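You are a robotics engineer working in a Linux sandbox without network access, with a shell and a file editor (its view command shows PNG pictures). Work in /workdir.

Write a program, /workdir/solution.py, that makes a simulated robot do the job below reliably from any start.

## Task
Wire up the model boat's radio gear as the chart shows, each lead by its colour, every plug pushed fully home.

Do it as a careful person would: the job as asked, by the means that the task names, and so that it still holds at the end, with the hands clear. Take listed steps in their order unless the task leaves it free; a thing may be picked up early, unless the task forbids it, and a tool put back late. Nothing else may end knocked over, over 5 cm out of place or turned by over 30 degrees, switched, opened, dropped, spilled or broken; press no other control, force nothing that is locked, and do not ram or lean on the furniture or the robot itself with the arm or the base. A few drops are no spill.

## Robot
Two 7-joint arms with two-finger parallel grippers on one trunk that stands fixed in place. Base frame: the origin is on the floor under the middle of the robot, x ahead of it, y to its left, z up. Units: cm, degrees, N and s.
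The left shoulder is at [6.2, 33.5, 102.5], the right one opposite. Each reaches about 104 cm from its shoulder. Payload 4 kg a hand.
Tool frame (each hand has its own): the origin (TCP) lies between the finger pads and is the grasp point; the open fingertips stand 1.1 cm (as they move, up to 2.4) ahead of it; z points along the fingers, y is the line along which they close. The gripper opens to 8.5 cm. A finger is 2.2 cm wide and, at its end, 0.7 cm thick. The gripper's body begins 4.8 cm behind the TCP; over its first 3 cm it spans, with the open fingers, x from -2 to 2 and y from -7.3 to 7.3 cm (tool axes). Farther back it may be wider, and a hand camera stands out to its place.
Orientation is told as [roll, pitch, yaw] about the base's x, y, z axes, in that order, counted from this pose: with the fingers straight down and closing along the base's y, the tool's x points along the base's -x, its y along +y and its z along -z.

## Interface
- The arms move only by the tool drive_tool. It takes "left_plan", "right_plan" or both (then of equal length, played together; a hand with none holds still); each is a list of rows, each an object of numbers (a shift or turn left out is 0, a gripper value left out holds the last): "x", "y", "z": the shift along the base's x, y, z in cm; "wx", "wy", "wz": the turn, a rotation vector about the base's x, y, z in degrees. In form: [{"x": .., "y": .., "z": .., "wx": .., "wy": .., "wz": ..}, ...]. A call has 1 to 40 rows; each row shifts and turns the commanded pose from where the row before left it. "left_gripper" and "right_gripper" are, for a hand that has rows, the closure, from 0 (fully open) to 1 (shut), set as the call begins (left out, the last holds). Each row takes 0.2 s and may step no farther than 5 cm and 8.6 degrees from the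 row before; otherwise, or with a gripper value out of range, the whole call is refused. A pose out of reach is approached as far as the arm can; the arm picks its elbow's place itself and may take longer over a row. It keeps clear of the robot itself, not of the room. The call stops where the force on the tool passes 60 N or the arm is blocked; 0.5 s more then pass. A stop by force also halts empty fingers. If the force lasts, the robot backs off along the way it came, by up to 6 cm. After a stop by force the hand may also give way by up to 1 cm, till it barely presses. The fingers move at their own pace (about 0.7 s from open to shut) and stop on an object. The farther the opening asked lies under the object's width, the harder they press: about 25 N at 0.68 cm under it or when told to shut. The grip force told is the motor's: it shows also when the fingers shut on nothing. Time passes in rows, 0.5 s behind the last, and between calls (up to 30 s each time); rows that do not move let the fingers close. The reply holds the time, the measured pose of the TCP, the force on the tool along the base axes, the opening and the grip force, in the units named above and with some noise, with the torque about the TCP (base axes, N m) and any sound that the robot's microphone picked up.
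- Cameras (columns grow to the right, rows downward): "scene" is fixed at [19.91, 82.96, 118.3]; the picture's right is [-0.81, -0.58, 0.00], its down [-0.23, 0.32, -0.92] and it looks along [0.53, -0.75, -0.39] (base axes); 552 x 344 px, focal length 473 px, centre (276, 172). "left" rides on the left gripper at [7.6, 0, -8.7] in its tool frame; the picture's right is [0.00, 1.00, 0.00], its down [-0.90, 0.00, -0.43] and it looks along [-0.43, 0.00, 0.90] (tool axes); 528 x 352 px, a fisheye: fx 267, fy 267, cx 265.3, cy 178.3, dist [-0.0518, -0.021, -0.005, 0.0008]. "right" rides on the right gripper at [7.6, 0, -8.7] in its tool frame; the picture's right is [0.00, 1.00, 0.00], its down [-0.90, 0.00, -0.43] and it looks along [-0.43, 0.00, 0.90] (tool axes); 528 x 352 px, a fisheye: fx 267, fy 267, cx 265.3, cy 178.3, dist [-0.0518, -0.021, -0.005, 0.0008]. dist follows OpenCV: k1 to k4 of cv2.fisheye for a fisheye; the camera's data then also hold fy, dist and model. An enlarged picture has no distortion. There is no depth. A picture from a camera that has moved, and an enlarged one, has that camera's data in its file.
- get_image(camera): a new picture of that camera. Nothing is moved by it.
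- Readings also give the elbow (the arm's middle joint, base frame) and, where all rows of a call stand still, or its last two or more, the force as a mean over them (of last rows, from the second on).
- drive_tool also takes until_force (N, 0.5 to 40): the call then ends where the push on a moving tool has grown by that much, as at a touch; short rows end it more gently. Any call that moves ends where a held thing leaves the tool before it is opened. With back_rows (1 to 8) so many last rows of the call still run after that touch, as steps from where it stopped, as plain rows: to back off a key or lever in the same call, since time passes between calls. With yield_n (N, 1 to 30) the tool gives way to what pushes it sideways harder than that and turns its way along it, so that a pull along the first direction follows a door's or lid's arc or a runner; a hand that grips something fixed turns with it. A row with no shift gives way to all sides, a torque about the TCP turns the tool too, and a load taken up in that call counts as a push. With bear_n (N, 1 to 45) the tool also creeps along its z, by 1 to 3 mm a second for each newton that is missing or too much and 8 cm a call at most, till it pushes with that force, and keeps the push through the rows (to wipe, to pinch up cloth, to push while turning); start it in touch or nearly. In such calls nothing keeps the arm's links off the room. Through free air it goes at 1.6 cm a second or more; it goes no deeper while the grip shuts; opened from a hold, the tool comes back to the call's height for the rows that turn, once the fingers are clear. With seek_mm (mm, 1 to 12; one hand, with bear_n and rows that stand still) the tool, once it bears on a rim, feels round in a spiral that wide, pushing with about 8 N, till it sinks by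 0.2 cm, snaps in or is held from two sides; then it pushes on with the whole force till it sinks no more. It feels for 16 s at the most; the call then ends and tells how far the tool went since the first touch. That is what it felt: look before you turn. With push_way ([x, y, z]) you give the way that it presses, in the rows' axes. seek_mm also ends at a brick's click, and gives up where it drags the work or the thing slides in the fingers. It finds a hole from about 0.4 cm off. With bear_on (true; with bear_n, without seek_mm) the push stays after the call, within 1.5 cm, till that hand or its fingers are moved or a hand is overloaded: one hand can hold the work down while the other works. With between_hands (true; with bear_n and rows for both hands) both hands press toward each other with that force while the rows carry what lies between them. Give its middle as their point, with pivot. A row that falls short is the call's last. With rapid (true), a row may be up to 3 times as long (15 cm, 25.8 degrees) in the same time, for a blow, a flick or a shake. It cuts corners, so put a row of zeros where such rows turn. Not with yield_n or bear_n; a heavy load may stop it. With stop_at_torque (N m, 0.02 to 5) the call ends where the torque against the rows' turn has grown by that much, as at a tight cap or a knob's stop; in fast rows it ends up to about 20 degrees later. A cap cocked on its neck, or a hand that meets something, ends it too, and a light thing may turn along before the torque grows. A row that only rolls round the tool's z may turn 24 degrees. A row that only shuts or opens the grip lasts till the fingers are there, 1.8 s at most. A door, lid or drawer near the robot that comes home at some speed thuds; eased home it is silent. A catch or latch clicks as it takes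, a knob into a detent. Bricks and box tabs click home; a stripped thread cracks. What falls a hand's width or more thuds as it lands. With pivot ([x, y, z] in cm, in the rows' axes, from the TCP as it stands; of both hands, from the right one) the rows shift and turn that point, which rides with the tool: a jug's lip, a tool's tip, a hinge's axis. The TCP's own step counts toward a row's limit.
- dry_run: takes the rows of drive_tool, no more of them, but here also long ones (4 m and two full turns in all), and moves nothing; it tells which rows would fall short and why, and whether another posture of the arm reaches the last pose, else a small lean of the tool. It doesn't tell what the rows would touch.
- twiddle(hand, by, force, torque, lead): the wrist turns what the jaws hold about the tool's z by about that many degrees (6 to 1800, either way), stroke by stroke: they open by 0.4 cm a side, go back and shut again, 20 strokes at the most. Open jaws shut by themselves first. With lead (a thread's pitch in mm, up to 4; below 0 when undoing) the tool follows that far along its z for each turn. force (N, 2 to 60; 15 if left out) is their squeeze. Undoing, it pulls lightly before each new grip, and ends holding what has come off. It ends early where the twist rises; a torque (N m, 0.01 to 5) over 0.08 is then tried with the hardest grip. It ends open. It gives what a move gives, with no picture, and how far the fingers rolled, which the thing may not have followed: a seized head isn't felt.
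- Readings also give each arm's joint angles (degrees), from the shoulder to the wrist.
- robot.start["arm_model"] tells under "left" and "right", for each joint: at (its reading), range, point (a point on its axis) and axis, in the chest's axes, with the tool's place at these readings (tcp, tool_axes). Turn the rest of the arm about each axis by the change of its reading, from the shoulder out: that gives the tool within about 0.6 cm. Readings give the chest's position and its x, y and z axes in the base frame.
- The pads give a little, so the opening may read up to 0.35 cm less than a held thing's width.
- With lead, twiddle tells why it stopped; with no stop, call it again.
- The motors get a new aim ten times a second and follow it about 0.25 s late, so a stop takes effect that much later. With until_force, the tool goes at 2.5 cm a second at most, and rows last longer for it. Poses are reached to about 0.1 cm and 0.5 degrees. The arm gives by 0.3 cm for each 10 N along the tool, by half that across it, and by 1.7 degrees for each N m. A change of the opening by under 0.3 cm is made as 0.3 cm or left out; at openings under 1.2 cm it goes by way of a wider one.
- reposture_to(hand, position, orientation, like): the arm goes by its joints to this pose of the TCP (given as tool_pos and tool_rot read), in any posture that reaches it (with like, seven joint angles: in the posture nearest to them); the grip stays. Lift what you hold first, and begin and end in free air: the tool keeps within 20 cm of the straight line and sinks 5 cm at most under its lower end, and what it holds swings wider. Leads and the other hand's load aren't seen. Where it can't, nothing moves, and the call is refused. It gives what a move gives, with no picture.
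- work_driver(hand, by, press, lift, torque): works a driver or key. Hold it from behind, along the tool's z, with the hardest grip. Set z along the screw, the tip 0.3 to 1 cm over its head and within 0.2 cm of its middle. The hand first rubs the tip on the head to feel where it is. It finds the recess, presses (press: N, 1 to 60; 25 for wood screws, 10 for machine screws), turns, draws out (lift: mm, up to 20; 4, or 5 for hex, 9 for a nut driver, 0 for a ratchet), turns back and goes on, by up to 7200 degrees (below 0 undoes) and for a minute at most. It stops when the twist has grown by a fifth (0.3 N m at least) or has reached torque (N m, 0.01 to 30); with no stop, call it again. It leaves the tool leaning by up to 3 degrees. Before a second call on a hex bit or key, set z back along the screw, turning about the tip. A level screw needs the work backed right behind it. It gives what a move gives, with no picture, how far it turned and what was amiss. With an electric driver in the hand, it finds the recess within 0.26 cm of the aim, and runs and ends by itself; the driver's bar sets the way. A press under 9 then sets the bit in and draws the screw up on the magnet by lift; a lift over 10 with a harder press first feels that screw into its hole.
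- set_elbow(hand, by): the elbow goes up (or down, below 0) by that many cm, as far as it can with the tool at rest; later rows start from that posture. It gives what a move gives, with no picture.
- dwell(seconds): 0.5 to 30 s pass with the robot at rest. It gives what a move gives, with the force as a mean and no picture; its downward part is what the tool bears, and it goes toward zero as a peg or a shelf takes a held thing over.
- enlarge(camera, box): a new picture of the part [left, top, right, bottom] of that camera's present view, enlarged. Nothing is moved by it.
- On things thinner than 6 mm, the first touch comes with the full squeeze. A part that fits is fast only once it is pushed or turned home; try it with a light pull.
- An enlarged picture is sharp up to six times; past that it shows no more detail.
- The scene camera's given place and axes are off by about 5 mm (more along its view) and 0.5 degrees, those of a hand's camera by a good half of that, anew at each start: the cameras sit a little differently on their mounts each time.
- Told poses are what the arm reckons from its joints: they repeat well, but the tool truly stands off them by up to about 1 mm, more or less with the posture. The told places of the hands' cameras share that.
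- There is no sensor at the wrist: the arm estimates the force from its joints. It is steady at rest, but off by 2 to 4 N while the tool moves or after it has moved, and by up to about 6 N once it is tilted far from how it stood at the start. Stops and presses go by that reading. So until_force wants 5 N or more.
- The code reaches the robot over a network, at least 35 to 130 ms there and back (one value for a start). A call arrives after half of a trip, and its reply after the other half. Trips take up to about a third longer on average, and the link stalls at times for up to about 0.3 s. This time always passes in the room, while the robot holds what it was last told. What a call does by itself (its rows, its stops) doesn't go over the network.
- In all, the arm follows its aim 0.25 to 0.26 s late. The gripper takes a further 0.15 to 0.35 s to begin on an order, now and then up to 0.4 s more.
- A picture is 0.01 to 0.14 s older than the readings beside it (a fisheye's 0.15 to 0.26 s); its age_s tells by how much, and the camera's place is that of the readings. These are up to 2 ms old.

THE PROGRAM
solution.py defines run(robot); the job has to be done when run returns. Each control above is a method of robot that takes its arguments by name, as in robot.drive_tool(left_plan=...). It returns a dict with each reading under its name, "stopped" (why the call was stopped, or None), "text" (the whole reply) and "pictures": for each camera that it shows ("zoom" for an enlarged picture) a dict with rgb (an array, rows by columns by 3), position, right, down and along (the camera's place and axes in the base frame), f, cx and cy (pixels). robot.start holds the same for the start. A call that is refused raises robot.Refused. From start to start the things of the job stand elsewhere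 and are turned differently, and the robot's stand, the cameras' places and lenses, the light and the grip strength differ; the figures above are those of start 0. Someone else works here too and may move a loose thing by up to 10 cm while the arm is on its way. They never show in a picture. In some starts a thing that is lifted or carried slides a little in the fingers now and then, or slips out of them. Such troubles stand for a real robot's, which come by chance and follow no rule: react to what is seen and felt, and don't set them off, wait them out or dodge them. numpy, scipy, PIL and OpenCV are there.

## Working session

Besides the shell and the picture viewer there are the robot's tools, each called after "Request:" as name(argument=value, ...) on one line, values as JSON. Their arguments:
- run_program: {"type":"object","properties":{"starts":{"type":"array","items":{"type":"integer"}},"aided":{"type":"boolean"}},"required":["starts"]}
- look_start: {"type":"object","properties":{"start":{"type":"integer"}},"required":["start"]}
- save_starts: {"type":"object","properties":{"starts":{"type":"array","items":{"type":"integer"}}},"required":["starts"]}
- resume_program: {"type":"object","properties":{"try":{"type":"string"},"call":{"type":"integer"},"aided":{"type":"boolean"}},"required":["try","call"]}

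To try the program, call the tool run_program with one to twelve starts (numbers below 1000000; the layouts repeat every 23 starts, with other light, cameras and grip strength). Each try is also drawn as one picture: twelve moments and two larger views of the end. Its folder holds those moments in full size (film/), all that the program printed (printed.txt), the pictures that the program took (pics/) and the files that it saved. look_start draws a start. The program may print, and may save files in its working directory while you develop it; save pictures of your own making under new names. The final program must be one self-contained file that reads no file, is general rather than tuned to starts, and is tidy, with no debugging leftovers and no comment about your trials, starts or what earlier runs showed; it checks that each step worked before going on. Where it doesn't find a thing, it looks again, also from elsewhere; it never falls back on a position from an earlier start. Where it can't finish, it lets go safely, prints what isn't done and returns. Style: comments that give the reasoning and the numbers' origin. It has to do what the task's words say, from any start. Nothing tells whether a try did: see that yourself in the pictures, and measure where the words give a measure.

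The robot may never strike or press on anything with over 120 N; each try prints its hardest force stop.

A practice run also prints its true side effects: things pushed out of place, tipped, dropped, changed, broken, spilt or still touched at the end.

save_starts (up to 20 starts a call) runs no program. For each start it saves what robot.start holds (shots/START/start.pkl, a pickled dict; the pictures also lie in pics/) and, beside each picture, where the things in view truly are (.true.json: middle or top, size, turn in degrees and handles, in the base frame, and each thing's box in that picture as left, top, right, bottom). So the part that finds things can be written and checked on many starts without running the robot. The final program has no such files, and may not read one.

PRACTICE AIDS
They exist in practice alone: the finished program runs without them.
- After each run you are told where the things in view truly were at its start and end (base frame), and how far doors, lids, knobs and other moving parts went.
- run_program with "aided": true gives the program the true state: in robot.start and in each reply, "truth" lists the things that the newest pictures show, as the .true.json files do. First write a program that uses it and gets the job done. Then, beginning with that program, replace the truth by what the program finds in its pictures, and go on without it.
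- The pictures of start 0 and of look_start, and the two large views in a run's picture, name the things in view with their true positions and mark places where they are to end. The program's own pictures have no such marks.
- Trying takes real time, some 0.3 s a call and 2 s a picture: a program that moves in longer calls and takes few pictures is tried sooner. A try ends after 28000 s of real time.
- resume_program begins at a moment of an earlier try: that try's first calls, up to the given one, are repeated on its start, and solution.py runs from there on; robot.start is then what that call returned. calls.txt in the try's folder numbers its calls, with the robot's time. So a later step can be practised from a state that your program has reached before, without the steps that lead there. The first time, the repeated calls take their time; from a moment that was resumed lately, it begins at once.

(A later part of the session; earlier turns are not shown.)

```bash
    """Chooses grasps, places to set a plug down, and the way to hold it over a socket."""

    def __init__(self, arms, board, filled):
        self.arms, self.board, self.filled = arms, board, filled
        self.loose = []  # the plugs last seen lying about

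    def boxes(self, but=None):
        """All plugs except `but`, as boxes like the fixtures."""
        boxes = [(-0.65, 0.65, y - 0.65, y + 0.65, top + BARREL_HALF + RELIEF_END) for y, top in map(SOCKETS.get, self.filled)]
        return boxes + [(x - 0.55, x + 0.55, y - 0.55, y + 0.55, z + BARREL_RADIUS) for plug in self.loose if plug is not but
                        for t in (-0.8, 0, 0.8) for x, y, z in [self.board.to_board(plug.at + t * plug.pin)]]

    def room(self, pose, but=None):
        """The least distance of the open hand from anything but the table, on its last 5 cm to this pose."""
        axes = tool_axes(*pose[1:])
        points = np.concatenate([pose[0] + 0.35 * UP + OPEN_HAND @ axes.T - by * axes[:, 2] for by in (0.0, 2.3, 5.0)])
        return self.board.clearance(points[points[:, 2] < self.board.table + 26], self.boxes(but)).min()

    def hold(self, plug, tilt, aside=0.0):
        """The deepest hold at this tilt that what the plug lies on allows."""
        lean = np.radians(plug.pitch - tilt)
        height = plug.at[2] + GRIP_BEHIND * np.sin(np.radians(plug.pitch)) - self.board.floor(plug.at) - 0.04
        beyond = np.clip((height - PAD_HALF * abs(np.sin(lean))) / max(np.cos(lean), 0.3), 0.0, DEEPEST)
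        return Hold(np.array([0.0, aside, FINGERTIP - beyond]) + GRIP_BEHIND * Hold(np.zeros(3), tilt).pin, tilt)

    def grasp(self, hand, plug, hold):
        """The hand's pose for this hold, with the yaw inside the last joint's range."""
        outward = self.arms.outward(hand, plug.at)
        return hold.pose(plug.at, outward + np.clip(wrap(plug.yaw - outward), -YAW_RANGE, YAW_RANGE), plug.pitch)

    def best_hold(self, hand, plug, tilts=TILTS):
        """The first of these tilts that the hand can take, if need be with one finger close by; or None."""
        for tilt in tilts:
            for aside in (0.0, -0.35, 0.35):
                hold = self.hold(plug, tilt, aside)
                pose = self.grasp(hand, plug, hold)
                if abs(pose[2]) < 50 and self.arms.stretch(hand, pose) < ARM_LENGTH - 0.2 and self.room(pose, plug) > 0.15:
                    return hold
        return None

    def bench(self, hand, plug, hold, socket, anchor, cords):
        """The plug as it should lie for a new grip: on a module's top, where the arm reaches at any tilt."""
        places = []
        for middle, half, top, hue in MODULES:
            alike = hue is not None and plug.colour in HUES and abs(wrap(hue - HUES[plug.colour][0])) < 12
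            for x, y, turn in lattice([-0.4, 0.4, 1.2], np.arange(middle - half + 1.7, middle + half - 1.6, 1.0), [-25, 0, 25]):
                at = self.board.to_base([x, y, top + BARREL_RADIUS])
                if abs(y - SOCKETS[socket][0]) < 10 and (anchor is None or np.linalg.norm(at - anchor) < SLACK_REACH):
                    # The tail points the way the cord trails, so that it does not twist the loosened plug.
                    trailing = np.clip(wrap(bearing(self.board.to_base([14, self.board.to_board(plug.at)[1], 0]) - at)), -35, 35)
                    laid = Plug(plug.colour, [*at, trailing + turn, 0.0])
                    places.append((0.3 * abs(y - SOCKETS[socket][0]) + 0.08 * abs(turn) + abs(x - 0.4) + 3 * alike
                                   + 40 * clutter(laid, cords, True), laid))
        best = np.inf, None
        for cost, laid in sorted(places, key=lambda place: place[0]):
            if cost > best[0]:
                break
            poses = [self.grasp(hand, laid, h) for h in (hold, self.hold(laid, TILTS[0]))]
            room = min(self.room(raised(pose, 0.5), plug) for pose in poses)
            cost += 10 * max(0.0, 0.8 - room)
            if cost < best[0] and room > 0.15 and max(self.arms.stretch(hand, pose) for pose in poses) < ARM_LENGTH - 0.5:
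                best = cost, laid
        if best[1] is None:
            raise Setback("there is no room to change the grip")
        return best[1]

    def open_place(self, plug, centre, cords):
        """The plug as it should lie in the open: a slack cord's length behind `centre`, its tail toward that."""
        def cost(laid):
            others = [np.linalg.norm(p.at - laid.at) for p in self.loose if p is not plug]
            return (0.3 * np.linalg.norm(laid.at - plug.at) + 5 * max(0.0, 4.5 - min(others + [9.0])) + 25 * clutter(laid, cords, True)
                    + 2 * max(0.0, min(np.linalg.norm(laid.at - s) for s in self.arms.shoulder.values()) - 82))

        return min((Plug(plug.colour, [*(centre + SLACK_REACH * heading(angle))[:2], self.board.table + BARREL_RADIUS, angle + 180, 0.0])
                    for angle in np.arange(-40.0, 41.0, 5.0)), key=cost)

    def socket_yaw(self, hand, socket, hold):
        """From which side to hold the plug over a socket: clear of its neighbours, the elbow not folded up."""
        top = self.board.socket(socket)

        def cost(yaw):
            seated = hold.pose(top + BARREL_HALF * UP, yaw, 90.0)
            folded = max(0.0, ARM_FOLDED + 2.5 - self.arms.stretch(hand, raised(seated, 7.0)))
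            x, y, z = self.board.to_board(seated[0] + OPEN_HAND @ tool_axes(*seated[1:]).T).T
            beside = min([9.0] + [np.hypot(x, y - SOCKETS[s][0]).min() - BARREL_RADIUS for s in self.filled if s != socket])
            return 10 * folded + 60 * max(0.0, 0.7 - beside) + 0.2 * abs(yaw - 0.6 * self.arms.outward(hand, top))

        return min(self.board.yaw + np.arange(-28.0, 29.0, 4.0), key=cost)


def clutter(plug, cords, with_middle=False):
    """Share of the patches where the fingertips come down (and where the plug is to lie) that a cord crosses."""
    offsets = lattice([-0.6, 0.35, 1.3], [-1.9, -1.3, 1.3, 1.9])
    if with_middle:
        offsets = np.r_[offsets, lattice(np.linspace(-2.4, 2.0, 6), [0.0])]
    spots = plug.at + offsets[:, :1] * heading(plug.yaw) + offsets[:, 1:] * heading(plug.yaw + 90)
    return np.mean(cords.query(spots[:, :2])[0] < 0.33)
'''
open('src/e_plan.py','w').write(s)
s=open('src/a_head.py').read()
s=s.replace("CARRY_HEIGHT =","DEEPEST = 0.9        # the fingertips go no farther than this past a plug's axis\nCARRY_HEIGHT =")
open('src/a_head.py','w').write(s)
E
cat > src/f_job.py <<'E'


# ---------------------------------------------------------------- the job

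class Job:
    def __init__(self, robot):
        self.arms = Arms(robot)
        self.board = self.planner = None
        self.hand = None     # the hand that is out over the table; the other waits at its side
        self.filled = set()  # sockets with their plug in
        self.last_seen = {}  # colour: where its loose plugs were
        self.views = []      # of the latest look

    # ------------------------------------------------------------ looking

    def get_bearings(self):
        """Find the board, and calibrate both hand cameras on its sockets."""
        arms = self.arms
        arms.move({h: [(np.array([52.0, 26.0 * SIDE[h], 104.0]), arms.yaw[h], 0.0)] for h in HANDS}, gap=8.5)
        for hand in HANDS:
            arms.settle_posture(hand)
        board = find_board([View(arms.call("get_image", camera="scene")["pictures"]["scene"])] + [arms.picture(h) for h in HANDS])
        if board is None:
            raise Setback("the board is not in sight")
        # Turning the hand tells the camera's sideways errors from the board's place; leaning it, the others.
        shots, turn = [], {h: np.sign(arms.yaw[h]) for h in HANDS}
        for yaw, lean, y in ((150, 0, 24), (90, 0, 22), (30, 0, 20), (-70, -8, 20), (-70, 38, 16), (0, 30, 16), (40, 35, 20)):
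            arms.move({h: [looking_at(board.to_base([0, y * SIDE[h], 4]), 24, yaw * turn[h], lean)] for h in HANDS})
            shots += [(h, arms.picture(h, WIDE_BOX)) for h in HANDS]
        self.board, arms.mounts, counts = calibrate(shots, board)
        note("views", counts)  #DBG
        if min(counts.values()) < 3:
            raise Setback("the sockets do not show well enough")
        arms.move({h: [looking_at(self.board.to_base([17, 30 * SIDE[h], 0]), 36, 0, 26)] for h in HANDS})
        arms.gains = {h: table_gain(arms.picture(h, WIDE_BOX), self.board) for h in HANDS}
        self.planner = Planner(arms, self.board, self.filled)
        keep("cal", dict(board=self.board.pose, mounts=arms.mounts, gains=arms.gains))  #DBG

    def bring_out(self, hand):
        if hand != self.hand:
            self.park([h for h in HANDS if h != hand])
            self.hand = hand

    def park(self, hands):
        arms = self.arms
        arms.move({h: [raised(arms.pose(h), max(0.0, self.board.table + 24 - arms.tcp(h)[2])),
                       (np.array([50.0, 52.0 * SIDE[h], self.board.table + 30]), 0.0, 10.0)] for h in hands})

    def picture_from(self, spot, half, offset, height):
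        """A picture of `spot` from this high over it, shifted by `offset` (outward, leftward)."""
        arms = self.arms
        if self.hand is None or spot[1] * SIDE[self.hand] < -6:
            self.bring_out("left" if spot[1] > 0 else "right")
        yaw = 0.6 * arms.outward(self.hand, spot)
        eye = spot + offset[0] * heading(yaw) + offset[1] * heading(yaw + 90) + height * UP
        arms.go(self.hand, looking_at(eye, 0.0, yaw, 20.0), gap=8.5)
        arms.settle_posture(self.hand)
        return arms.picture_of(self.hand, spot, half)

    def look(self, spot, half):
        """The loose plugs within `half` of `spot`, from three views some 35 degrees apart."""
        board = self.board
        spot = np.r_[spot[:2], board.table + 1.0]
        height = 25.0 + 0.4 * half
        self.views = [self.picture_from(spot, half, offset, height) for offset in ((-10, 0), (2, 9), (2, -9))]
        plugs = []
        for colour, sockets in CHART.items():
            loose = sum(s not in self.filled for s in sockets)
            found = [p for p in (find_plugs(colour, self.views, board, spot, half) if loose else [])
                     if all(np.linalg.norm(p.at - board.socket(s) - BARREL_HALF * UP) > 1.5 for s in self.filled)]
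            if found: note("  ", colour, *[f"{p.score:.2f}{(p.pose - [0, 0, board.table, 0, 0]).round(1)}" for p in found])  #DBG
            found = [settle(p, board) for p in found if p.score > PLUG_SURE][:loose]
            if len(found) == loose > 0 or (found and colour not in self.last_seen):
                self.last_seen[colour] = np.mean([p.at for p in found], axis=0)
            plugs += found
        self.planner.loose = plugs
        keep("look", dict(hand=self.hand, spot=spot, half=half))  #DBG
        return plugs

    def cords(self, spot, half, heights, but=None):
        """Where cords run in the latest views, as a tree of places (x, y)."""
        return cKDTree(np.concatenate([cord_points(c, self.views, spot, half, heights) for c in CHART if c != but]))

    def study(self, colour, spot):
        """The loose plugs of a colour at `spot`, from views that have them near the middle."""
        for _ in range(2):
            plugs = [p for p in self.look(spot, 9.0) if p.colour == colour]
            central = [p for p in plugs if np.linalg.norm((p.at - spot)[:2]) < 6.0]
            if central or not plugs:
                return central
            spot = plugs[0].at
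        return []

    def search(self, colour):
        """The loose plugs of a colour: looked for where they were, then all along the table."""
        plugs = self.study(colour, self.last_seen[colour]) if colour in self.last_seen else []
        middle = np.mean([SOCKETS[s][0] for s in CHART[colour]])
        for x, y in ((14, 0), (14, 22), (14, -22), (2, 0), (2, 20), (2, -20), (14, 44), (14, -44), (14, 66), (14, -66)):
            if not plugs and abs(middle + y) < 58:
                rough = [p.at for p in self.look(self.board.to_base([x, np.clip(middle + y, -42, 42), 0]), 19.0) if p.colour == colour]
                plugs = rough and self.study(colour, np.mean(rough, axis=0) if np.ptp(rough, axis=0).max() < 9 else rough[0])
        if not plugs:
            raise Setback(f"no loose {colour} plug is to be seen")
        return plugs

    # ------------------------------------------------------------ one plug

    def connect(self, colour, tidiness):
        """Take one loose plug of this lead to one of its empty sockets.

        `tidiness` is the share of cord under the fingertips up to which a plug is taken as it lies.
        """
        arms, planner, board = self.arms, self.planner, self.board
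        anchor = next((board.socket(s) + (BARREL_HALF + RELIEF_END) * UP for s in CHART[colour] if s in self.filled), None)
        if colour not in self.last_seen:
            self.search(colour)
        # The nearer socket first: the other plug is then dragged least.
        socket = min((s for s in CHART[colour] if s not in self.filled), key=lambda s: np.linalg.norm(board.socket(s) - self.last_seen[colour]))
        top = board.socket(socket)
        self.views = [self.picture_from(top, 12.0, (0, 0), 27.0)]
        on_modules = self.cords(top, 12.0, [top[2] + 0.5])

        plugs = self.search(colour)
        options = []
        for plug in plugs:
            crossed = clutter(plug, self.cords(plug.at, 3.5, plug.at[2] + np.arange(-0.45, 2.1, 0.4)))
            for hand in HANDS:
                hold = planner.best_hold(hand, plug) if abs(top[1] - arms.shoulder[hand][1]) < 55 else None
                note("  option", hand, plug.pose, hold and (hold.tilt, hold.at), "clutter", round(crossed, 2))  #DBG
                if hold is not None and crossed <= tidiness:
                    cost = 80 * crossed + 0.15 * abs(top[1] - arms.shoulder[hand][1]) + 0.2 * abs(hold.tilt - TILTS[0])
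                    options.append((cost + 0.5 * np.linalg.norm(plug.at - top) + 20 * abs(hold.at[1]), hand, plug, hold))
        if not options:
            self.fetch(plugs[0], top if anchor is None else anchor)
            return
        _, hand, plug, hold = min(options, key=lambda option: option[0])
        note("CONNECT", colour, socket, hand)  #DBG
        self.bring_out(hand)
        others = [p.at for p in plugs if p is not plug]
        self.last_seen[colour] = others[0] if others else plug.at

        hold = self.pick_up(plug, hold)
        planner.loose.remove(plug)
        for attempt in range(4):
            if attempt or not hold.is_good():
                hold = self.regrip(colour, hold, planner.bench(hand, plug, hold, socket, anchor, on_modules))
            yaw = planner.socket_yaw(hand, socket, hold)
            swing = self.swing(hold, socket, anchor, yaw)
            self.carry(colour, hold, *swing)
            for _ in range(2):
                hold = self.check_hold(colour, hold)
                if not hold.is_good():
                    break
                if self.plug_in(colour, hold, socket, yaw):
                    return
                self.carry(colour, hold, swing[-1])
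            self.carry(colour, hold, *swing[-2::-1])
        self.set_down(hold, plug)
        raise Setback(f"the {colour} plug does not go into {socket}")

    def holding(self):
        return abs(self.arms.gap(self.hand) - 2 * BARREL_RADIUS) < 0.2

    def lower(self, pose, beyond=0.3):
        """Go down to `pose` or a little beyond, till something is touched; returns how far above it that was."""
        arms, hand = self.arms, self.hand
        if arms.move({hand: [raised(pose, 0.4), raised(pose, -beyond)]}, step=0.25, until_force=TOUCH):
            arms.call("drive_tool", **{hand + "_plan": [{"z": 0.05}]})
        return arms.tcp(hand)[2] - pose[0][2]

    def pick_up(self, plug, hold):
        """Grasp a plug that lies about and lift it; returns how it lies in the fingers."""
        arms, planner, hand = self.arms, self.planner, self.hand
        self.hover(planner.grasp(hand, plug, hold))
        # One view does not tell the height, so that is kept.
        seen = fit_plug(plug, [arms.picture(hand, CLOSE_BOX)], [0.4, 0.4, 0.0, 6.0, 0.0])
        note("  close", round(seen.score, 2), seen.pose - plug.pose)  #DBG
        if seen.score < PLUG_SEEN:
            raise Setback(f"the {plug.colour} plug is not where it was")
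        arms.go(hand, drawn_back(planner.grasp(hand, seen, hold), 2.0), step=1.0)
        hold = self.close_on(seen, hold)
        self.carry(plug.colour, hold, raised(arms.pose(hand), 3.0))
        return self.check_hold(plug.colour, hold)

    def hover(self, pose):
        ahead = drawn_back(pose, 3.5)
        self.arms.go(self.hand, raised(ahead, max(2.0, self.board.table + CARRY_HEIGHT + 4 - ahead[0][2])), ahead, gap=APPROACH_GAP)

    def close_on(self, plug, hold):
        """Feel for what the plug lies on, which tells how deep it will be in the fingers, and close."""
        arms, hand = self.arms, self.hand
        above = self.lower(self.planner.grasp(hand, plug, hold))
        note("  touch", round(above, 2))  #DBG
        if above > 0.45:
            raise Setback("something is in the fingers' way")
        arms.grip(hand, 0.0)
        if not self.holding():
            raise Setback("the fingers did not close on the barrel")
        # Up to 1.5 mm are the error of the table's height; more is something under a fingertip.
        return Hold.of(Plug(plug.colour, plug.pose + [0, 0, np.clip(above, -0.15, 0.15), 0, 0]), arms.pose(hand))

    def carry(self, colour, hold, *poses):
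        self.arms.go(self.hand, *poses, step=2.0)
        if not self.holding():
            raise Setback(f"the {colour} plug slipped out")

    def check_hold(self, colour, hold):
        pose = self.arms.pose(self.hand)
        seen, score = find_hold(colour, hold, pose, self.arms.picture(self.hand, HAND_BOX))
        note("  hold", round(score, 2), hold.at, round(hold.tilt, 1), "seen", seen.at - hold.at, round(seen.tilt - hold.tilt, 1), "free", round(seen.free_barrel(), 2))  #DBG
        keep("hold", dict(colour=colour, hand=self.hand, at=hold.at, tilt=hold.tilt, pose=pose))  #DBG
        return seen if score > 0.55 else hold

    def set_down(self, hold, laid):
        """Carry the held plug to where it is to lie, and lower it till it or a fingertip touches."""
        arms, hand = self.arms, self.hand
        start, pose = arms.pose(hand), self.planner.grasp(hand, laid, hold)
        height = self.board.table + CARRY_HEIGHT + 1.0
        # Going a little past the place leaves the dragged cord slack.
        past = (pose[0] + 1.5 * laid.pin, pose[1], pose[2])
        self.carry(laid.colour, hold, raised(start, max(0.5, height - 2 - start[0][2])), raised(past, height - past[0][2]),
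                   raised(past, 4.5), raised(pose, 1.2))
        return self.lower(pose, 0.5)

    def regrip(self, colour, hold, laid):
        """Lay the plug down, open just enough to cage it, lean to the wanted tilt and close again."""
        arms, planner, hand = self.arms, self.planner, self.hand
        note("  bench", self.board.to_board(laid.at), round(laid.yaw))  #DBG
        above = self.set_down(hold, laid)
        note("  laid", round(above, 2))  #DBG
        for _ in range(3):
            arms.grip(hand, CAGE_GAP)
            hold = planner.hold(laid, TILTS[0])
            arms.move({hand: [raised(planner.grasp(hand, laid, hold), 0.15)]}, step=0.5)
            hold = self.close_on(laid, hold)
            seen = self.check_hold(colour, hold)
            slid = (seen.at - hold.at) @ hold.pin
            if abs(slid) < 0.3:
                break
            laid = Plug(colour, laid.pose + [*(slid * laid.pin), 0, 0])
        return hold if abs(slid) < 0.3 else seen

    def swing(self, hold, socket, anchor, yaw):
        """Poses that bring the held plug upright, a little behind its socket and well above it."""
        arms, board = self.arms, self.board
        start = arms.pose(self.hand)
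        y = SOCKETS[socket][0]
        if anchor is not None:  # turn it near the other end, where the cord has most slack
            y += 0.3 * (board.to_board(anchor)[1] - y)
        turning = board.to_base([8.0, y, CARRY_HEIGHT])
        lifted = np.r_[(start[0] + 0.2 * (turning - start[0]))[:2], turning[2]]
        # The wrist goes through its stretched position here.  It does so without flipping
        # if the hand swings in the arm's own plane.
        outward = arms.outward(self.hand, turning)
        return [raised(start, 2.0), (lifted, start[1], start[2]), hold.pose(turning, outward, 15 + hold.tilt),
                hold.pose(turning - 2 * heading(outward), outward, 62 + hold.tilt),
                hold.pose(board.to_base([5.0, SOCKETS[socket][0], CARRY_HEIGHT - 0.3]), yaw, 90.0)]

    def plug_in(self, colour, hold, socket, yaw):
        """Put the upright plug into the socket, push it home and let go.  False: missed, and still held."""
        arms, hand, power = self.arms, self.hand, colour in POWER_LEADS
        top, pin = self.board.socket(socket), PIN_LENGTH[power]
        seated = hold.pose(top + BARREL_HALF * UP, yaw, 90.0)
        self.carry(colour, hold, raised(seated, self.board.table + CARRY_HEIGHT - 2.5 - top[2]), raised(seated, pin + 1.0))
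        # Hole and plug are measured by the same camera, so its own error drops out.
        hole = find_hole(arms.picture(hand, HAND_BOX), top, HOLE_RADIUS[power], 0.45)
        note("  hole", None if hole is None else hole - top)  #DBG
        if hole is not None:
            seated = hold.pose(hole + BARREL_HALF * UP, yaw, 90.0)
        arms.heard.clear()
        arms.go(hand, raised(seated, pin + 0.5), step=0.5)
        short = self.lower(raised(seated, pin), pin) + pin
        note("  first", round(pin - short, 2), arms.heard)  #DBG
        if short > pin - 0.3 and not arms.heard:
            arms.call("drive_tool", **{hand + "_plan": [{}] * 3}, bear_n=10, seek_mm=4, push_way=[0, 0, -1])
            at = hold.plug(colour, arms.pose(hand))
            sunk = short - (at.at[2] - BARREL_HALF - top[2])
            note("  seek", round(sunk, 2), at.at + (BARREL_HALF + pin) * at.pin - top, round(at.pitch, 1), arms.heard)  #DBG
            if sunk < 0.3 and not arms.heard:
                arms.picture(hand, HAND_BOX)  #DBG
                arms.go(hand, raised(arms.pose(hand), 2.0), step=0.7)
                return False
        self.push_home()
        at = hold.plug(colour, arms.pose(hand))
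        note("  pushed", arms.heard, at.at + BARREL_HALF * at.pin - top, round(at.pitch, 1))  #DBG
        arms.grip(hand, APPROACH_GAP)
        self.filled.add(socket)
        self.back_off(socket)
        return True

    def push_home(self):
        """Push straight down, harder each time, till the socket's catch is heard."""
        for force in PUSHES:
            if "snap" not in self.arms.heard:
                self.arms.call("drive_tool", **{self.hand + "_plan": [{"z": -0.12}] * 22}, until_force=force)

    def back_off(self, socket):
        """Draw the open fingers away from a plug, see that it is home, and press it home if it is not."""
        arms, hand, colour, top = self.arms, self.hand, LEAD_OF[socket], self.board.socket(socket)
        for attempt in range(3):
            at, yaw, lean = arms.pose(hand)
            arms.move({hand: [(at - 3.5 * heading(yaw) + 0.7 * UP, yaw, lean)]}, step=1.0)
            proud = find_seat(colour, top, arms.picture(hand, CLOSE_BOX))
            if "snap" in arms.heard or proud is None or proud < 0.15 or attempt == 2:
                break
            self.press_home(top + proud * UP, yaw)
        self.rise()
        if "snap" not in arms.heard and (proud is None or proud >= 0.15):
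            self.filled.discard(socket)
            raise Setback(f"the plug in {socket} is not home")

    def press_home(self, front, yaw):
        """Close round the strain relief and push on the barrel's shoulder, which needs no friction."""
        arms, hand = self.arms, self.hand
        pose = Hold([-PAD_HALF - 0.3, 0, FINGERTIP - 0.6], TILTS[0]).pose(front + 2 * BARREL_HALF * UP, yaw, 90.0)
        arms.go(hand, drawn_back(pose, 3.0), pose, gap=APPROACH_GAP, step=1.0)
        arms.grip(hand, 0.0)
        self.push_home()
        arms.grip(hand, APPROACH_GAP)

    def fetch(self, plug, centre):
        """Bring a plug that the fingers cannot get at into the open, by its cord."""
        arms, planner, board = self.arms, self.planner, self.board
        note("FETCH", plug.colour, plug.pose)  #DBG
        middle = 0.6 * plug.at + 0.4 * board.to_base([14.0, board.to_board(centre)[1], 0.0])
        again = [p for p in self.look(middle, 15.0) if p.colour == plug.colour and np.linalg.norm(p.at - plug.at) < 1.5]
        plug = again[0] if again else plug
        path = trace_cord(plug, self.views, board)
        keep("trace", dict(path=path, plug=plug.pose, colour=plug.colour, hand=self.hand))  #DBG
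        others = self.cords(middle, 15.0, board.table + np.arange(0.2, 6.0, 0.5), plug.colour)
        options = []
        for k in range(3, len(path) - 1):
            piece = Plug(plug.colour, [*path[k], bearing(path[k - 1] - path[k + 1]), 0.0])
            piece.at[2] = max(piece.at[2], board.floor(piece.at + 0.3 * UP) + 0.15)
            for hand in HANDS:
                hold = planner.best_hold(hand, piece, (0, -8, 8, -16, 16, -24, 24))
                if hold is not None and hold.at[2] < FINGERTIP - 0.08:
                    options.append((0.5 * k + 40 * clutter(piece, others, True) + 5 * hold.at[2] + 0.1 * abs(piece.at[1] - arms.shoulder[hand][1]),
                                    hand, piece, hold))
        if not options:
            raise Setback(f"the {plug.colour} plug cannot be reached")
        _, hand, piece, hold = min(options, key=lambda option: option[0])
        laid = planner.open_place(plug, centre, others)
        note("  pinch", hand, piece.pose, hold.tilt, hold.at, "to", laid.pose)  #DBG
        self.bring_out(hand)
        start = planner.grasp(hand, piece, hold)
        self.hover(start)
        arms.picture(hand, CLOSE_BOX)  #DBG
        arms.go(hand, drawn_back(start, 2.0), step=1.0)
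        self.lower(start, 0.2)
        arms.grip(hand, 0.0)
        if not 0.1 < arms.gap(hand) < 0.7:
            raise Setback("the fingers did not close on the cord")
        span = np.linalg.norm(plug.at - piece.at)
        end = planner.grasp(hand, Plug(plug.colour, [*(laid.at - span * laid.pin + 0.8 * UP), laid.yaw + 180, 0.0]), Hold(hold.at, 0))
        behind = board.to_board(plug.at)[0] > FIXTURES[len(MODULES)][1]
        height = max(start[0][2] + 2, board.table + (9.0 if behind else CARRY_HEIGHT + 3))
        self.last_seen[plug.colour] = laid.at
        arms.go(hand, raised(start, height - start[0][2]), raised(end, height - end[0][2]), end, step=1.2)
        arms.grip(hand, APPROACH_GAP)
        self.rise()

    def rise(self):
        """From anywhere low, up into free air with the fingers down."""
        arms, hand = self.arms, self.hand
        at, yaw, lean = arms.pose(hand)
        high = np.r_[at[:2], max(at[2], self.board.table + 22)]
        outward = arms.outward(hand, at)
        if lean < 40:
            arms.move({hand: [drawn_back((at, yaw, lean), 3.0), (high, yaw, lean)]})
        else:
            arms.move({hand: [(at + 3 * UP - heading(yaw), yaw, lean - 10), (at + 8 * UP + heading(outward), outward, 55.0),
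                              (high + 6 * heading(outward), outward, 12.0)]}, step=2.0)
        arms.settle_posture(hand)

    def recover(self):
        """After a setback: let go, and get clear."""
        if self.hand is not None and self.arms.tcp(self.hand)[2] < self.board.table + 21:
            self.arms.grip(self.hand, APPROACH_GAP)
            self.rise()


def settle(plug, board):
    """A plug that seems to lie flat within the measuring error does so exactly; none is inside what it lies on."""
    floor = board.floor(plug.at)
    if abs(plug.at[2] - floor - BARREL_RADIUS) < 0.22 and abs(plug.pitch) < 5:
        return Plug(plug.colour, [*plug.at[:2], floor + BARREL_RADIUS, plug.yaw, 0.0], plug.score)
    tilt = np.radians(abs(plug.pitch))
    lowest = floor + BARREL_RADIUS * np.cos(tilt) + BARREL_HALF * np.sin(tilt) - 0.1
    return Plug(plug.colour, [*plug.at[:2], max(plug.at[2], lowest), plug.yaw, plug.pitch], plug.score)
E
python3 - <<'E'
s=open('/workdir/src/a_head.py').read()
import re
s=re.sub(r'PUSH = 26.0.*\n','TOUCH = 7.0  # the force reading is off by up to 4 N in motion\nPUSHES = (21.0, 27.0)  # a power plug snaps home at about 20 N; the barrel slides in the fingers at about 29\n',s)
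open('/workdir/src/a_head.py','w').write(s)
s=open('/workdir/src/b_view.py').read()
s=s.replace("        return Board(x[:4])\n","        return Board(x[:4])\n")
open('/workdir/src/b_view.py','w').write(s)
s=open('/workdir/src/t_run.py').read()
s=s.replace("job.connect(colour, 1e9)","job.connect(colour, 0.2 if attempt < 3 else 1)").replace("range(4)","range(5)")
open('/workdir/src/t_run.py','w').write(s)
E
./build.sh src/t_run.py && python3 -m pyflakes solution.py 2>/dev/null | head
```

```text
(no output)
```

Request:
run_program(starts=[0,2,3])

```text
start 0: the program ran to its end; ended at 1787 s after 885 calls; force stops 0; side effects: none; picture: runs/012_start0/film.png
truly, at the start (base frame, cm): red lead middle [84.5, 35.9, 74.2]; red plug middle [75.3, 37.2, 74.6], turned -81.0 degrees; red plug middle [76.2, 31.7, 74.6], turned -81.0 degrees; orange lead middle [81.6, 45.1, 74.2]; orange plug middle [72.5, 47.4, 74.6], turned -87.0 degrees; orange plug middle [72.8, 41.8, 74.6], turned -87.0 degrees; blue lead middle [85.1, 23.4, 74.2]; blue plug middle [76.0, 26.9, 74.6], turned -75.0 degrees; blue plug middle [77.4, 21.6, 74.6], turned -75.0 degrees; yellow lead middle [87.5, -5.6, 74.2]; yellow plug middle [79.5, -2.0, 74.6], turned -63.0 degrees; yellow plug middle [82.0, -6.9, 74.6], turned -63.0 degrees; green lead middle [82.8, -16.4, 74.2]; green plug middle [73.2, -16.1, 74.6], turned -75.0 degrees; green plug middle [74.7, -21.4, 74.6], turned -75.0 degrees; white lead middle [84.9, 12.0, 74.2]
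truly, at the end (base frame, cm): red lead middle [65.1, 42.0, 83.0]; red plug middle [60.8, 37.8, 79.1], turned -94.0 degrees; red plug middle [60.8, 45.2, 79.5], turned -138.0 degrees; orange lead middle [65.0, 30.4, 82.7]; orange plug middle [60.8, 27.2, 79.1], turned -110.0 degrees; orange plug middle [60.8, 33.4, 79.1], turned -103.0 degrees; blue lead middle [66.7, 25.5, 81.6]; blue plug middle [69.7, 28.5, 74.8], turned -165.0 degrees; blue plug middle [60.8, 22.8, 79.1], turned -85.0 degrees; yellow lead middle [65.7, -0.2, 79.6]; yellow plug middle [71.0, -8.0, 74.7], turned 166.0 degrees; yellow plug middle [60.8, 3.6, 78.7], turned -77.0 degrees; green lead middle [59.0, -3.5, 81.0]; green plug middle [60.8, -12.6, 79.3], turned -4.0 degrees; green plug middle [60.8, -0.8, 78.7], turned -18.0 degrees; white lead middle [68.7, -9.0, 77.4]
9 1787 930

start 2: the program crashed; ended at 798 s after 436 calls; force stops 0; side effects: yellow lead is still touched; picture: runs/012_start2/film.png
truly, at the start (base frame, cm): red lead middle [86.1, 14.7, 74.2]; red plug middle [76.9, 13.2, 74.6], turned -63.0 degrees; red plug middle [79.4, 8.2, 74.6], turned -63.0 degrees; orange lead middle [81.0, 22.3, 74.2]; orange plug middle [72.1, 25.3, 74.6], turned -92.0 degrees; orange plug middle [71.9, 19.8, 74.6], turned -92.0 degrees; blue lead middle [80.4, -6.0, 74.2]; blue plug middle [73.2, 0.0, 74.6], turned -113.0 degrees; blue plug middle [71.0, -5.1, 74.6], turned -113.0 degrees; yellow lead middle [91.3, -31.7, 75.3]; yellow plug middle [85.4, -23.8, 74.6], turned -118.0 degrees; yellow plug middle [82.9, -28.6, 74.6], turned -118.0 degrees; green lead middle [81.6, -34.6, 74.2]; green plug middle [72.7, -31.0, 74.6], turned -95.0 degrees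; green plug middle [72.2, -36.5, 74.6], turned -96.0 degrees; white lead middle [84.8, -10.0, 74.3]
truly, at the end (base frame, cm): red lead middle [63.6, 24.7, 81.6]; red plug middle [60.8, 17.8, 79.1], turned -104.0 degrees; red plug middle [60.8, 25.2, 79.5], turned -29.0 degrees; orange lead middle [64.5, 9.9, 81.2]; orange plug middle [60.8, 7.2, 79.1], turned 159.0 degrees; orange plug middle [60.9, 13.4, 79.2], turned -92.0 degrees; blue lead middle [69.9, 5.1, 75.9]; blue plug middle [59.6, 2.1, 78.5], turned -62.0 degrees; blue plug middle [69.8, -5.4, 74.7], turned -19.0 degrees; yellow lead middle [58.7, -8.4, 80.0]; yellow plug middle [60.8, -16.4, 79.2], turned -70.0 degrees; yellow plug middle [60.8, -1.6, 78.9], turned -58.0 degrees; green lead middle [63.8, -41.3, 79.8]; green plug middle [60.8, -32.6, 79.3], turned -77.0 degrees; green plug middle [70.3, -37.4, 74.8], turned -49.0 degrees; white lead middle [84.8, -10.0, 74.2]
Traceback (most recent call last):
  File "solution.py", line 1308, in run
    job.connect(colour, 0.2 if attempt < 3 else 1)
    ~~~~~~~~~~~^^^^^^^^^^^^^^^^^^^^^^^^^^^^^^^^^^^
  File "solution.py", line 1038, in connect
    self.carry(colour, hold, *swing)
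    ~~~~~~~~~~^^^^^^^^^^^^^^^^^^^^^^
  File "solution.py", line 1092, in carry
    self.arms.go(self.hand, *poses, step=2.0)
    ~~~~~~~~~~~~^^^^^^^^^^^^^^^^^^^^^^^^^^^^^
  File "solution.py", line 698, in go
    raise Setback(f"the {hand} hand did not get there ({stopped or 'out of reach'})")
<run_path>.Setback: the left hand did not get there (out of reach)

During handling of the above exception, another exception occurred:

Traceback (most recent call last):
  File "solution.py", line 617, in call
    reply = getattr(self.robot, control)(**arguments)
Refused: it found no way there; nothing moved

During handling of the above exception, another exception occurred:

Traceback (most recent call last):
  File "solution.py", line 1311, in run
    job.recover()
    ~~~~~~~~~~~^^
  File "solution.py", line 1269, in recover
    self.rise()
    ~~~~~~~~~^^
  File "solution.py", line 1263, in rise
    arms.settle_posture(hand)
    ~~~~~~~~~~~~~~~~~~~^^^^^^
  File "solution.py", line 710, in settle_posture
    self.call("reposture_to", hand=hand, position=self.reading[hand + "_tool_pos"],
    ~~~~~~~~~^^^^^^^^^^^^^^^^^^^^^^^^^^^^^^^^^^^^^^^^^^^^^^^^^^^^^^^^^^^^^^^^^^^^^^
  File "solution.py", line 619, in call
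    raise Setback(f"{control} was refused: {refusal}")
<run_path>.Setback: reposture_to was refused: it found no way there; nothing moved

start 3: the program ran to its end; ended at 1654 s after 851 calls; force stops 0; side effects: none; picture: runs/012_start3/film.png
truly, at the start (base frame, cm): red lead middle [87.3, 19.4, 74.3]; red plug middle [79.0, 20.9, 74.6], turned -81.0 degrees; red plug middle [79.8, 15.4, 74.6], turned -81.0 degrees; orange lead middle [86.4, 29.2, 74.2]; orange plug middle [80.8, 36.7, 74.6], turned -126.0 degrees; orange plug middle [77.5, 32.2, 74.6], turned -126.0 degrees; blue lead middle [82.3, 5.8, 74.2]; blue plug middle [74.5, 11.0, 74.6], turned -106.0 degrees; blue plug middle [72.9, 5.7, 74.6], turned -106.0 degrees; yellow lead middle [82.2, -12.3, 74.2]; yellow plug middle [72.7, -13.9, 74.6], turned -64.0 degrees; yellow plug middle [75.2, -18.9, 74.6], turned -64.0 degrees; green lead middle [81.5, -25.1, 74.2]; green plug middle [72.0, -23.5, 74.6], turned -83.0 degrees; green plug middle [72.7, -29.0, 74.6], turned -83.0 degrees; white lead middle [81.3, -2.7, 74.2]
truly, at the end (base frame, cm): red lead middle [69.2, 27.0, 76.0]; red plug middle [64.1, 29.0, 78.4], turned -83.0 degrees; red plug middle [60.9, 25.9, 78.5], turned -107.0 degrees; orange lead middle [65.2, 20.7, 81.8]; orange plug middle [60.9, 17.2, 79.4], turned -32.0 degrees; orange plug middle [60.8, 23.4, 79.1], turned -76.0 degrees; blue lead middle [66.3, 10.5, 80.0]; blue plug middle [72.6, 13.7, 75.1], turned -107.0 degrees; blue plug middle [60.8, 12.8, 79.1], turned -93.0 degrees; yellow lead middle [63.8, 3.4, 79.7]; yellow plug middle [60.8, -6.4, 78.9], turned -30.0 degrees; yellow plug middle [68.4, 8.4, 76.3], turned -98.0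 degrees; green lead middle [63.9, -16.6, 79.4]; green plug middle [61.5, -19.2, 78.8], turned -11.0 degrees; green plug middle [60.8, -10.8, 78.7], turned -120.0 degrees; white lead middle [67.5, -20.7, 78.9]
8 1654 935
```

```bash
cd /workdir; ls; wc -l src/*.py; cat src/a_head.py
```

```text
__pycache__
build.sh
cam0.py
e1.py
e2.py
e3.py
e4.py
e5.py
lg.sh
lib0.py
m1.py
m2.py
m3.py
m4.py
mm.py
mont.py
off.py
pics
pk.py
pv.py
runs
shots
solution.py
src
start0
t1.py
t2.py
t3.py
tr.py
truth.py
v
  135 src/a_head.py
  196 src/b_view.py
  256 src/c_plugs.py
  152 src/d_arms.py
   20 src/dbg.py
  150 src/e_plan.py
  390 src/f_job.py
   18 src/t_cal.py
   14 src/t_run.py
 1331 total
"""Wire the model boat's radio gear: six leads, twelve plugs, twelve upright sockets.

The plugs lie flat and the sockets face up.  A hand therefore takes a plug from
above, with its camera on the cord's side, and swings forward by a right angle: the
pin then points down and the camera sees pin and socket between the fingers.

Units: cm, degrees, N.  Places are in the base frame unless said otherwise.
"""
import cv2
import numpy as np
from scipy.optimize import least_squares
from scipy.spatial import cKDTree
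from scipy.spatial.transform import Rotation

# ---------------------------------------------------------------- the gear

# The wiring chart, row by row.
CHART = {
    "red": ("BATTERY OUT", "FUSE IN"),
    "orange": ("FUSE OUT", "CONTROLLER POWER"),
    "blue": ("CONTROLLER MOTOR", "MOTOR IN"),
    "yellow": ("RECEIVER SPEED", "CONTROLLER SIGNAL"),
    "green": ("RECEIVER RUDDER", "SERVO IN"),
    "white": ("RECEIVER LIGHT", "MAST LIGHT IN"),
}
POWER_LEADS = ("red", "orange", "blue")  # thick, short pins; the others have thin, long ones

# Hue of each coloured lead and how far it may stray, in degrees.  Orange and yellow are narrow
# because the board's wood (40) lies between them.
HUES = {"red": (1, 9), "orange": (25, 8), "yellow": (51, 7), "green": (128, 14), "blue": (221, 14)}
# A plug, measured in close pictures: a barrel, with a strain relief behind it and a pin before it.
BARREL_RADIUS, BARREL_HALF, RELIEF_END = 0.65, 1.3, 2.3
PIN_LENGTH, PIN_RADIUS = {True: 1.0, False: 1.4}, {True: 0.27, False: 0.17}  # power, signal
PLUG_SEEN, PLUG_SURE = 0.3, 0.5  # share of a plug's outline that has to show: where one is expected, anywhere
SLACK_REACH = 18.0  # a plug this near its plugged-in mate leaves the 28 cm of cord slack
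TOUCH = 7.0  # the force reading is off by up to 4 N in motion
PUSHES = (21.0, 27.0)  # a power plug snaps home at about 20 N; the barrel slides in the fingers at about 29

# The board's own frame has its origin on the table under MOTOR IN, y along the row of
# sockets toward the battery and x toward the back.  Its measures are triangulated from
# close pictures.  Sockets: y, height.
SOCKETS = {
    "BATTERY OUT": (34.35, 4.3), "FUSE IN": (26.9, 3.8), "FUSE OUT": (22.5, 3.8),
    "CONTROLLER POWER": (16.2, 3.8), "CONTROLLER MOTOR": (11.8, 3.8),
    "CONTROLLER SIGNAL": (7.4, 3.8), "MOTOR IN": (0.0, 4.3), "RECEIVER SPEED": (-7.5, 3.5),
    "RECEIVER RUDDER": (-11.9, 3.5), "RECEIVER LIGHT": (-16.3, 3.5),
    "SERVO IN": (-23.6, 4.1), "MAST LIGHT IN": (-32.1, 3.8),
}
LEAD_OF = {socket: colour for colour, pair in CHART.items() for socket in pair}
# Modules: middle y, half width, height, hue (None for the black and the grey one).
MODULES = [(34.35, 3.2, 4.3, 221), (24.7, 4.3, 3.8, 2), (11.8, 6.5, 3.8, None), (0.0, 3.2, 4.3, None),
           (-11.9, 6.5, 3.5, 150), (-23.6, 3.2, 4.1, 275), (-32.1, 3.2, 3.8, 22)]
MODULE_X = (-2.8, 3.6)
# All that stands on the table here, as boxes: x from, to, y from, to, height.
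FIXTURES = [(*MODULE_X, y - half, y + half, top) for y, half, top, _ in MODULES] + [
    (-3.3, 7.8, -36.6, 38.8, 1.1),    # the board itself
    (3.6, 8.4, -1.8, 1.8, 5.0),       # motor and propeller
    (4.2, 5.0, -17.7, -16.9, 10.0),   # aerial
    (3.6, 7.6, -24.4, -22.8, 5.4),    # rudder
    (4.5, 6.1, -32.9, -31.3, 8.6)]    # mast lamp
CHART_FOOT, CHART_HALF, CHART_SLOPE = 29.3, 22.0, 1.73  # it leans back by 30 degrees
HOLE_RADIUS = {True: 0.325, False: 0.235}  # to the bright ring; power, signal

# ---------------------------------------------------------------- the hand

HANDS = ("left", "right")
SIDE = {"left": 1, "right": -1}
UP = np.array([0.0, 0.0, 1.0])
CAMERA_AT = np.array([7.6, 0.0, -8.7])  # tool frame
CAMERA_ALONG = np.array([-0.22, 0.0, 0.975])  # to the middle of the picture's part above the fingers
# Parts of a hand's picture: all above the fingers, a plug just ahead of them, a plug in them.
WIDE_BOX, CLOSE_BOX, HAND_BOX = [145, 0, 385, 240], [185, 110, 345, 270], [205, 175, 325, 295]
FINGERTIP, PAD_HALF = 2.4, 1.1  # the nearly shut fingers' end ahead of the TCP, and half their width
WRIST_TO_TCP = 31.0  # from the arm model
ARM_LENGTH = 72.8    # shoulder to wrist is 73.5 when stretched; keep a little bend
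ARM_FOLDED = 24.5    # shoulder to wrist with the elbow at its end
YAW_RANGE = 168.0    # about the arm's bearing; the last joint ends at 175
APPROACH_GAP, CAGE_GAP = 2.5, 1.7
GRIP_BEHIND = 0.35   # the pads' middle behind the barrel's: leaves 0.5 cm of it free below them
DEEPEST = 0.9        # the fingertips go no farther than this past a plug's axis
CARRY_HEIGHT = 13.3  # over the table: the pin clears the aerial
# Tilts of the fingers toward the pin, in order of choice.  With less than 6 degrees the wrist would
# come too low at the socket, with more than 22 the pads hardly reach the barrel's middle.  The other
# tilts only serve to fetch a plug nearer.
TILTS = (12, 15, 10, 18, 0, -4, -8, -12, -16, -20, -24, -28, -32, 24, 30)
GOOD_TILT = (6, 22)


def unit(v):
    return v / np.linalg.norm(v, axis=-1, keepdims=True)


def wrap(angle):
    return (angle + 180.0) % 360.0 - 180.0


def heading(angle):
    """Level unit vector(s) at this angle from the x axis."""
    a = np.radians(angle)
    return np.stack([np.cos(a), np.sin(a), np.zeros_like(a)], -1)


def bearing(v):
    return np.degrees(np.arctan2(v[..., 1], v[..., 0]))


def ramp(x, low, high):
    return np.clip((x - low) / (high - low), 0.0, 1.0)


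def lattice(*axes):
    """All combinations of these values, one to a row."""
    return np.stack(np.meshgrid(*axes), -1).reshape(-1, len(axes))


def tool_axes(yaw, lean):
    """Tool axes (columns) with the jaws closing level.

    At lean 0 the fingers point down and the camera stands out toward `yaw`;
    at lean 90 the fingers point toward `yaw` and the camera is on top.
    """
    ahead, a = heading(yaw), np.radians(lean)
    x = np.cos(a) * ahead + np.sin(a) * UP
    z = np.sin(a) * ahead - np.cos(a) * UP
    return np.stack([x, np.cross(z, x), z], 1)


def closure(gap):
    """Gripper value for an opening: it reads 8.5 at 0, 0.77 at 0.9, and is linear between."""
    return float(np.interp(gap, [0.0, 0.77, 1.68, 4.27, 8.5], [1.0, 0.9, 0.8, 0.5, 0.0]))


class Setback(Exception):
    """A step did not work out; the job goes on from a fresh look."""
```

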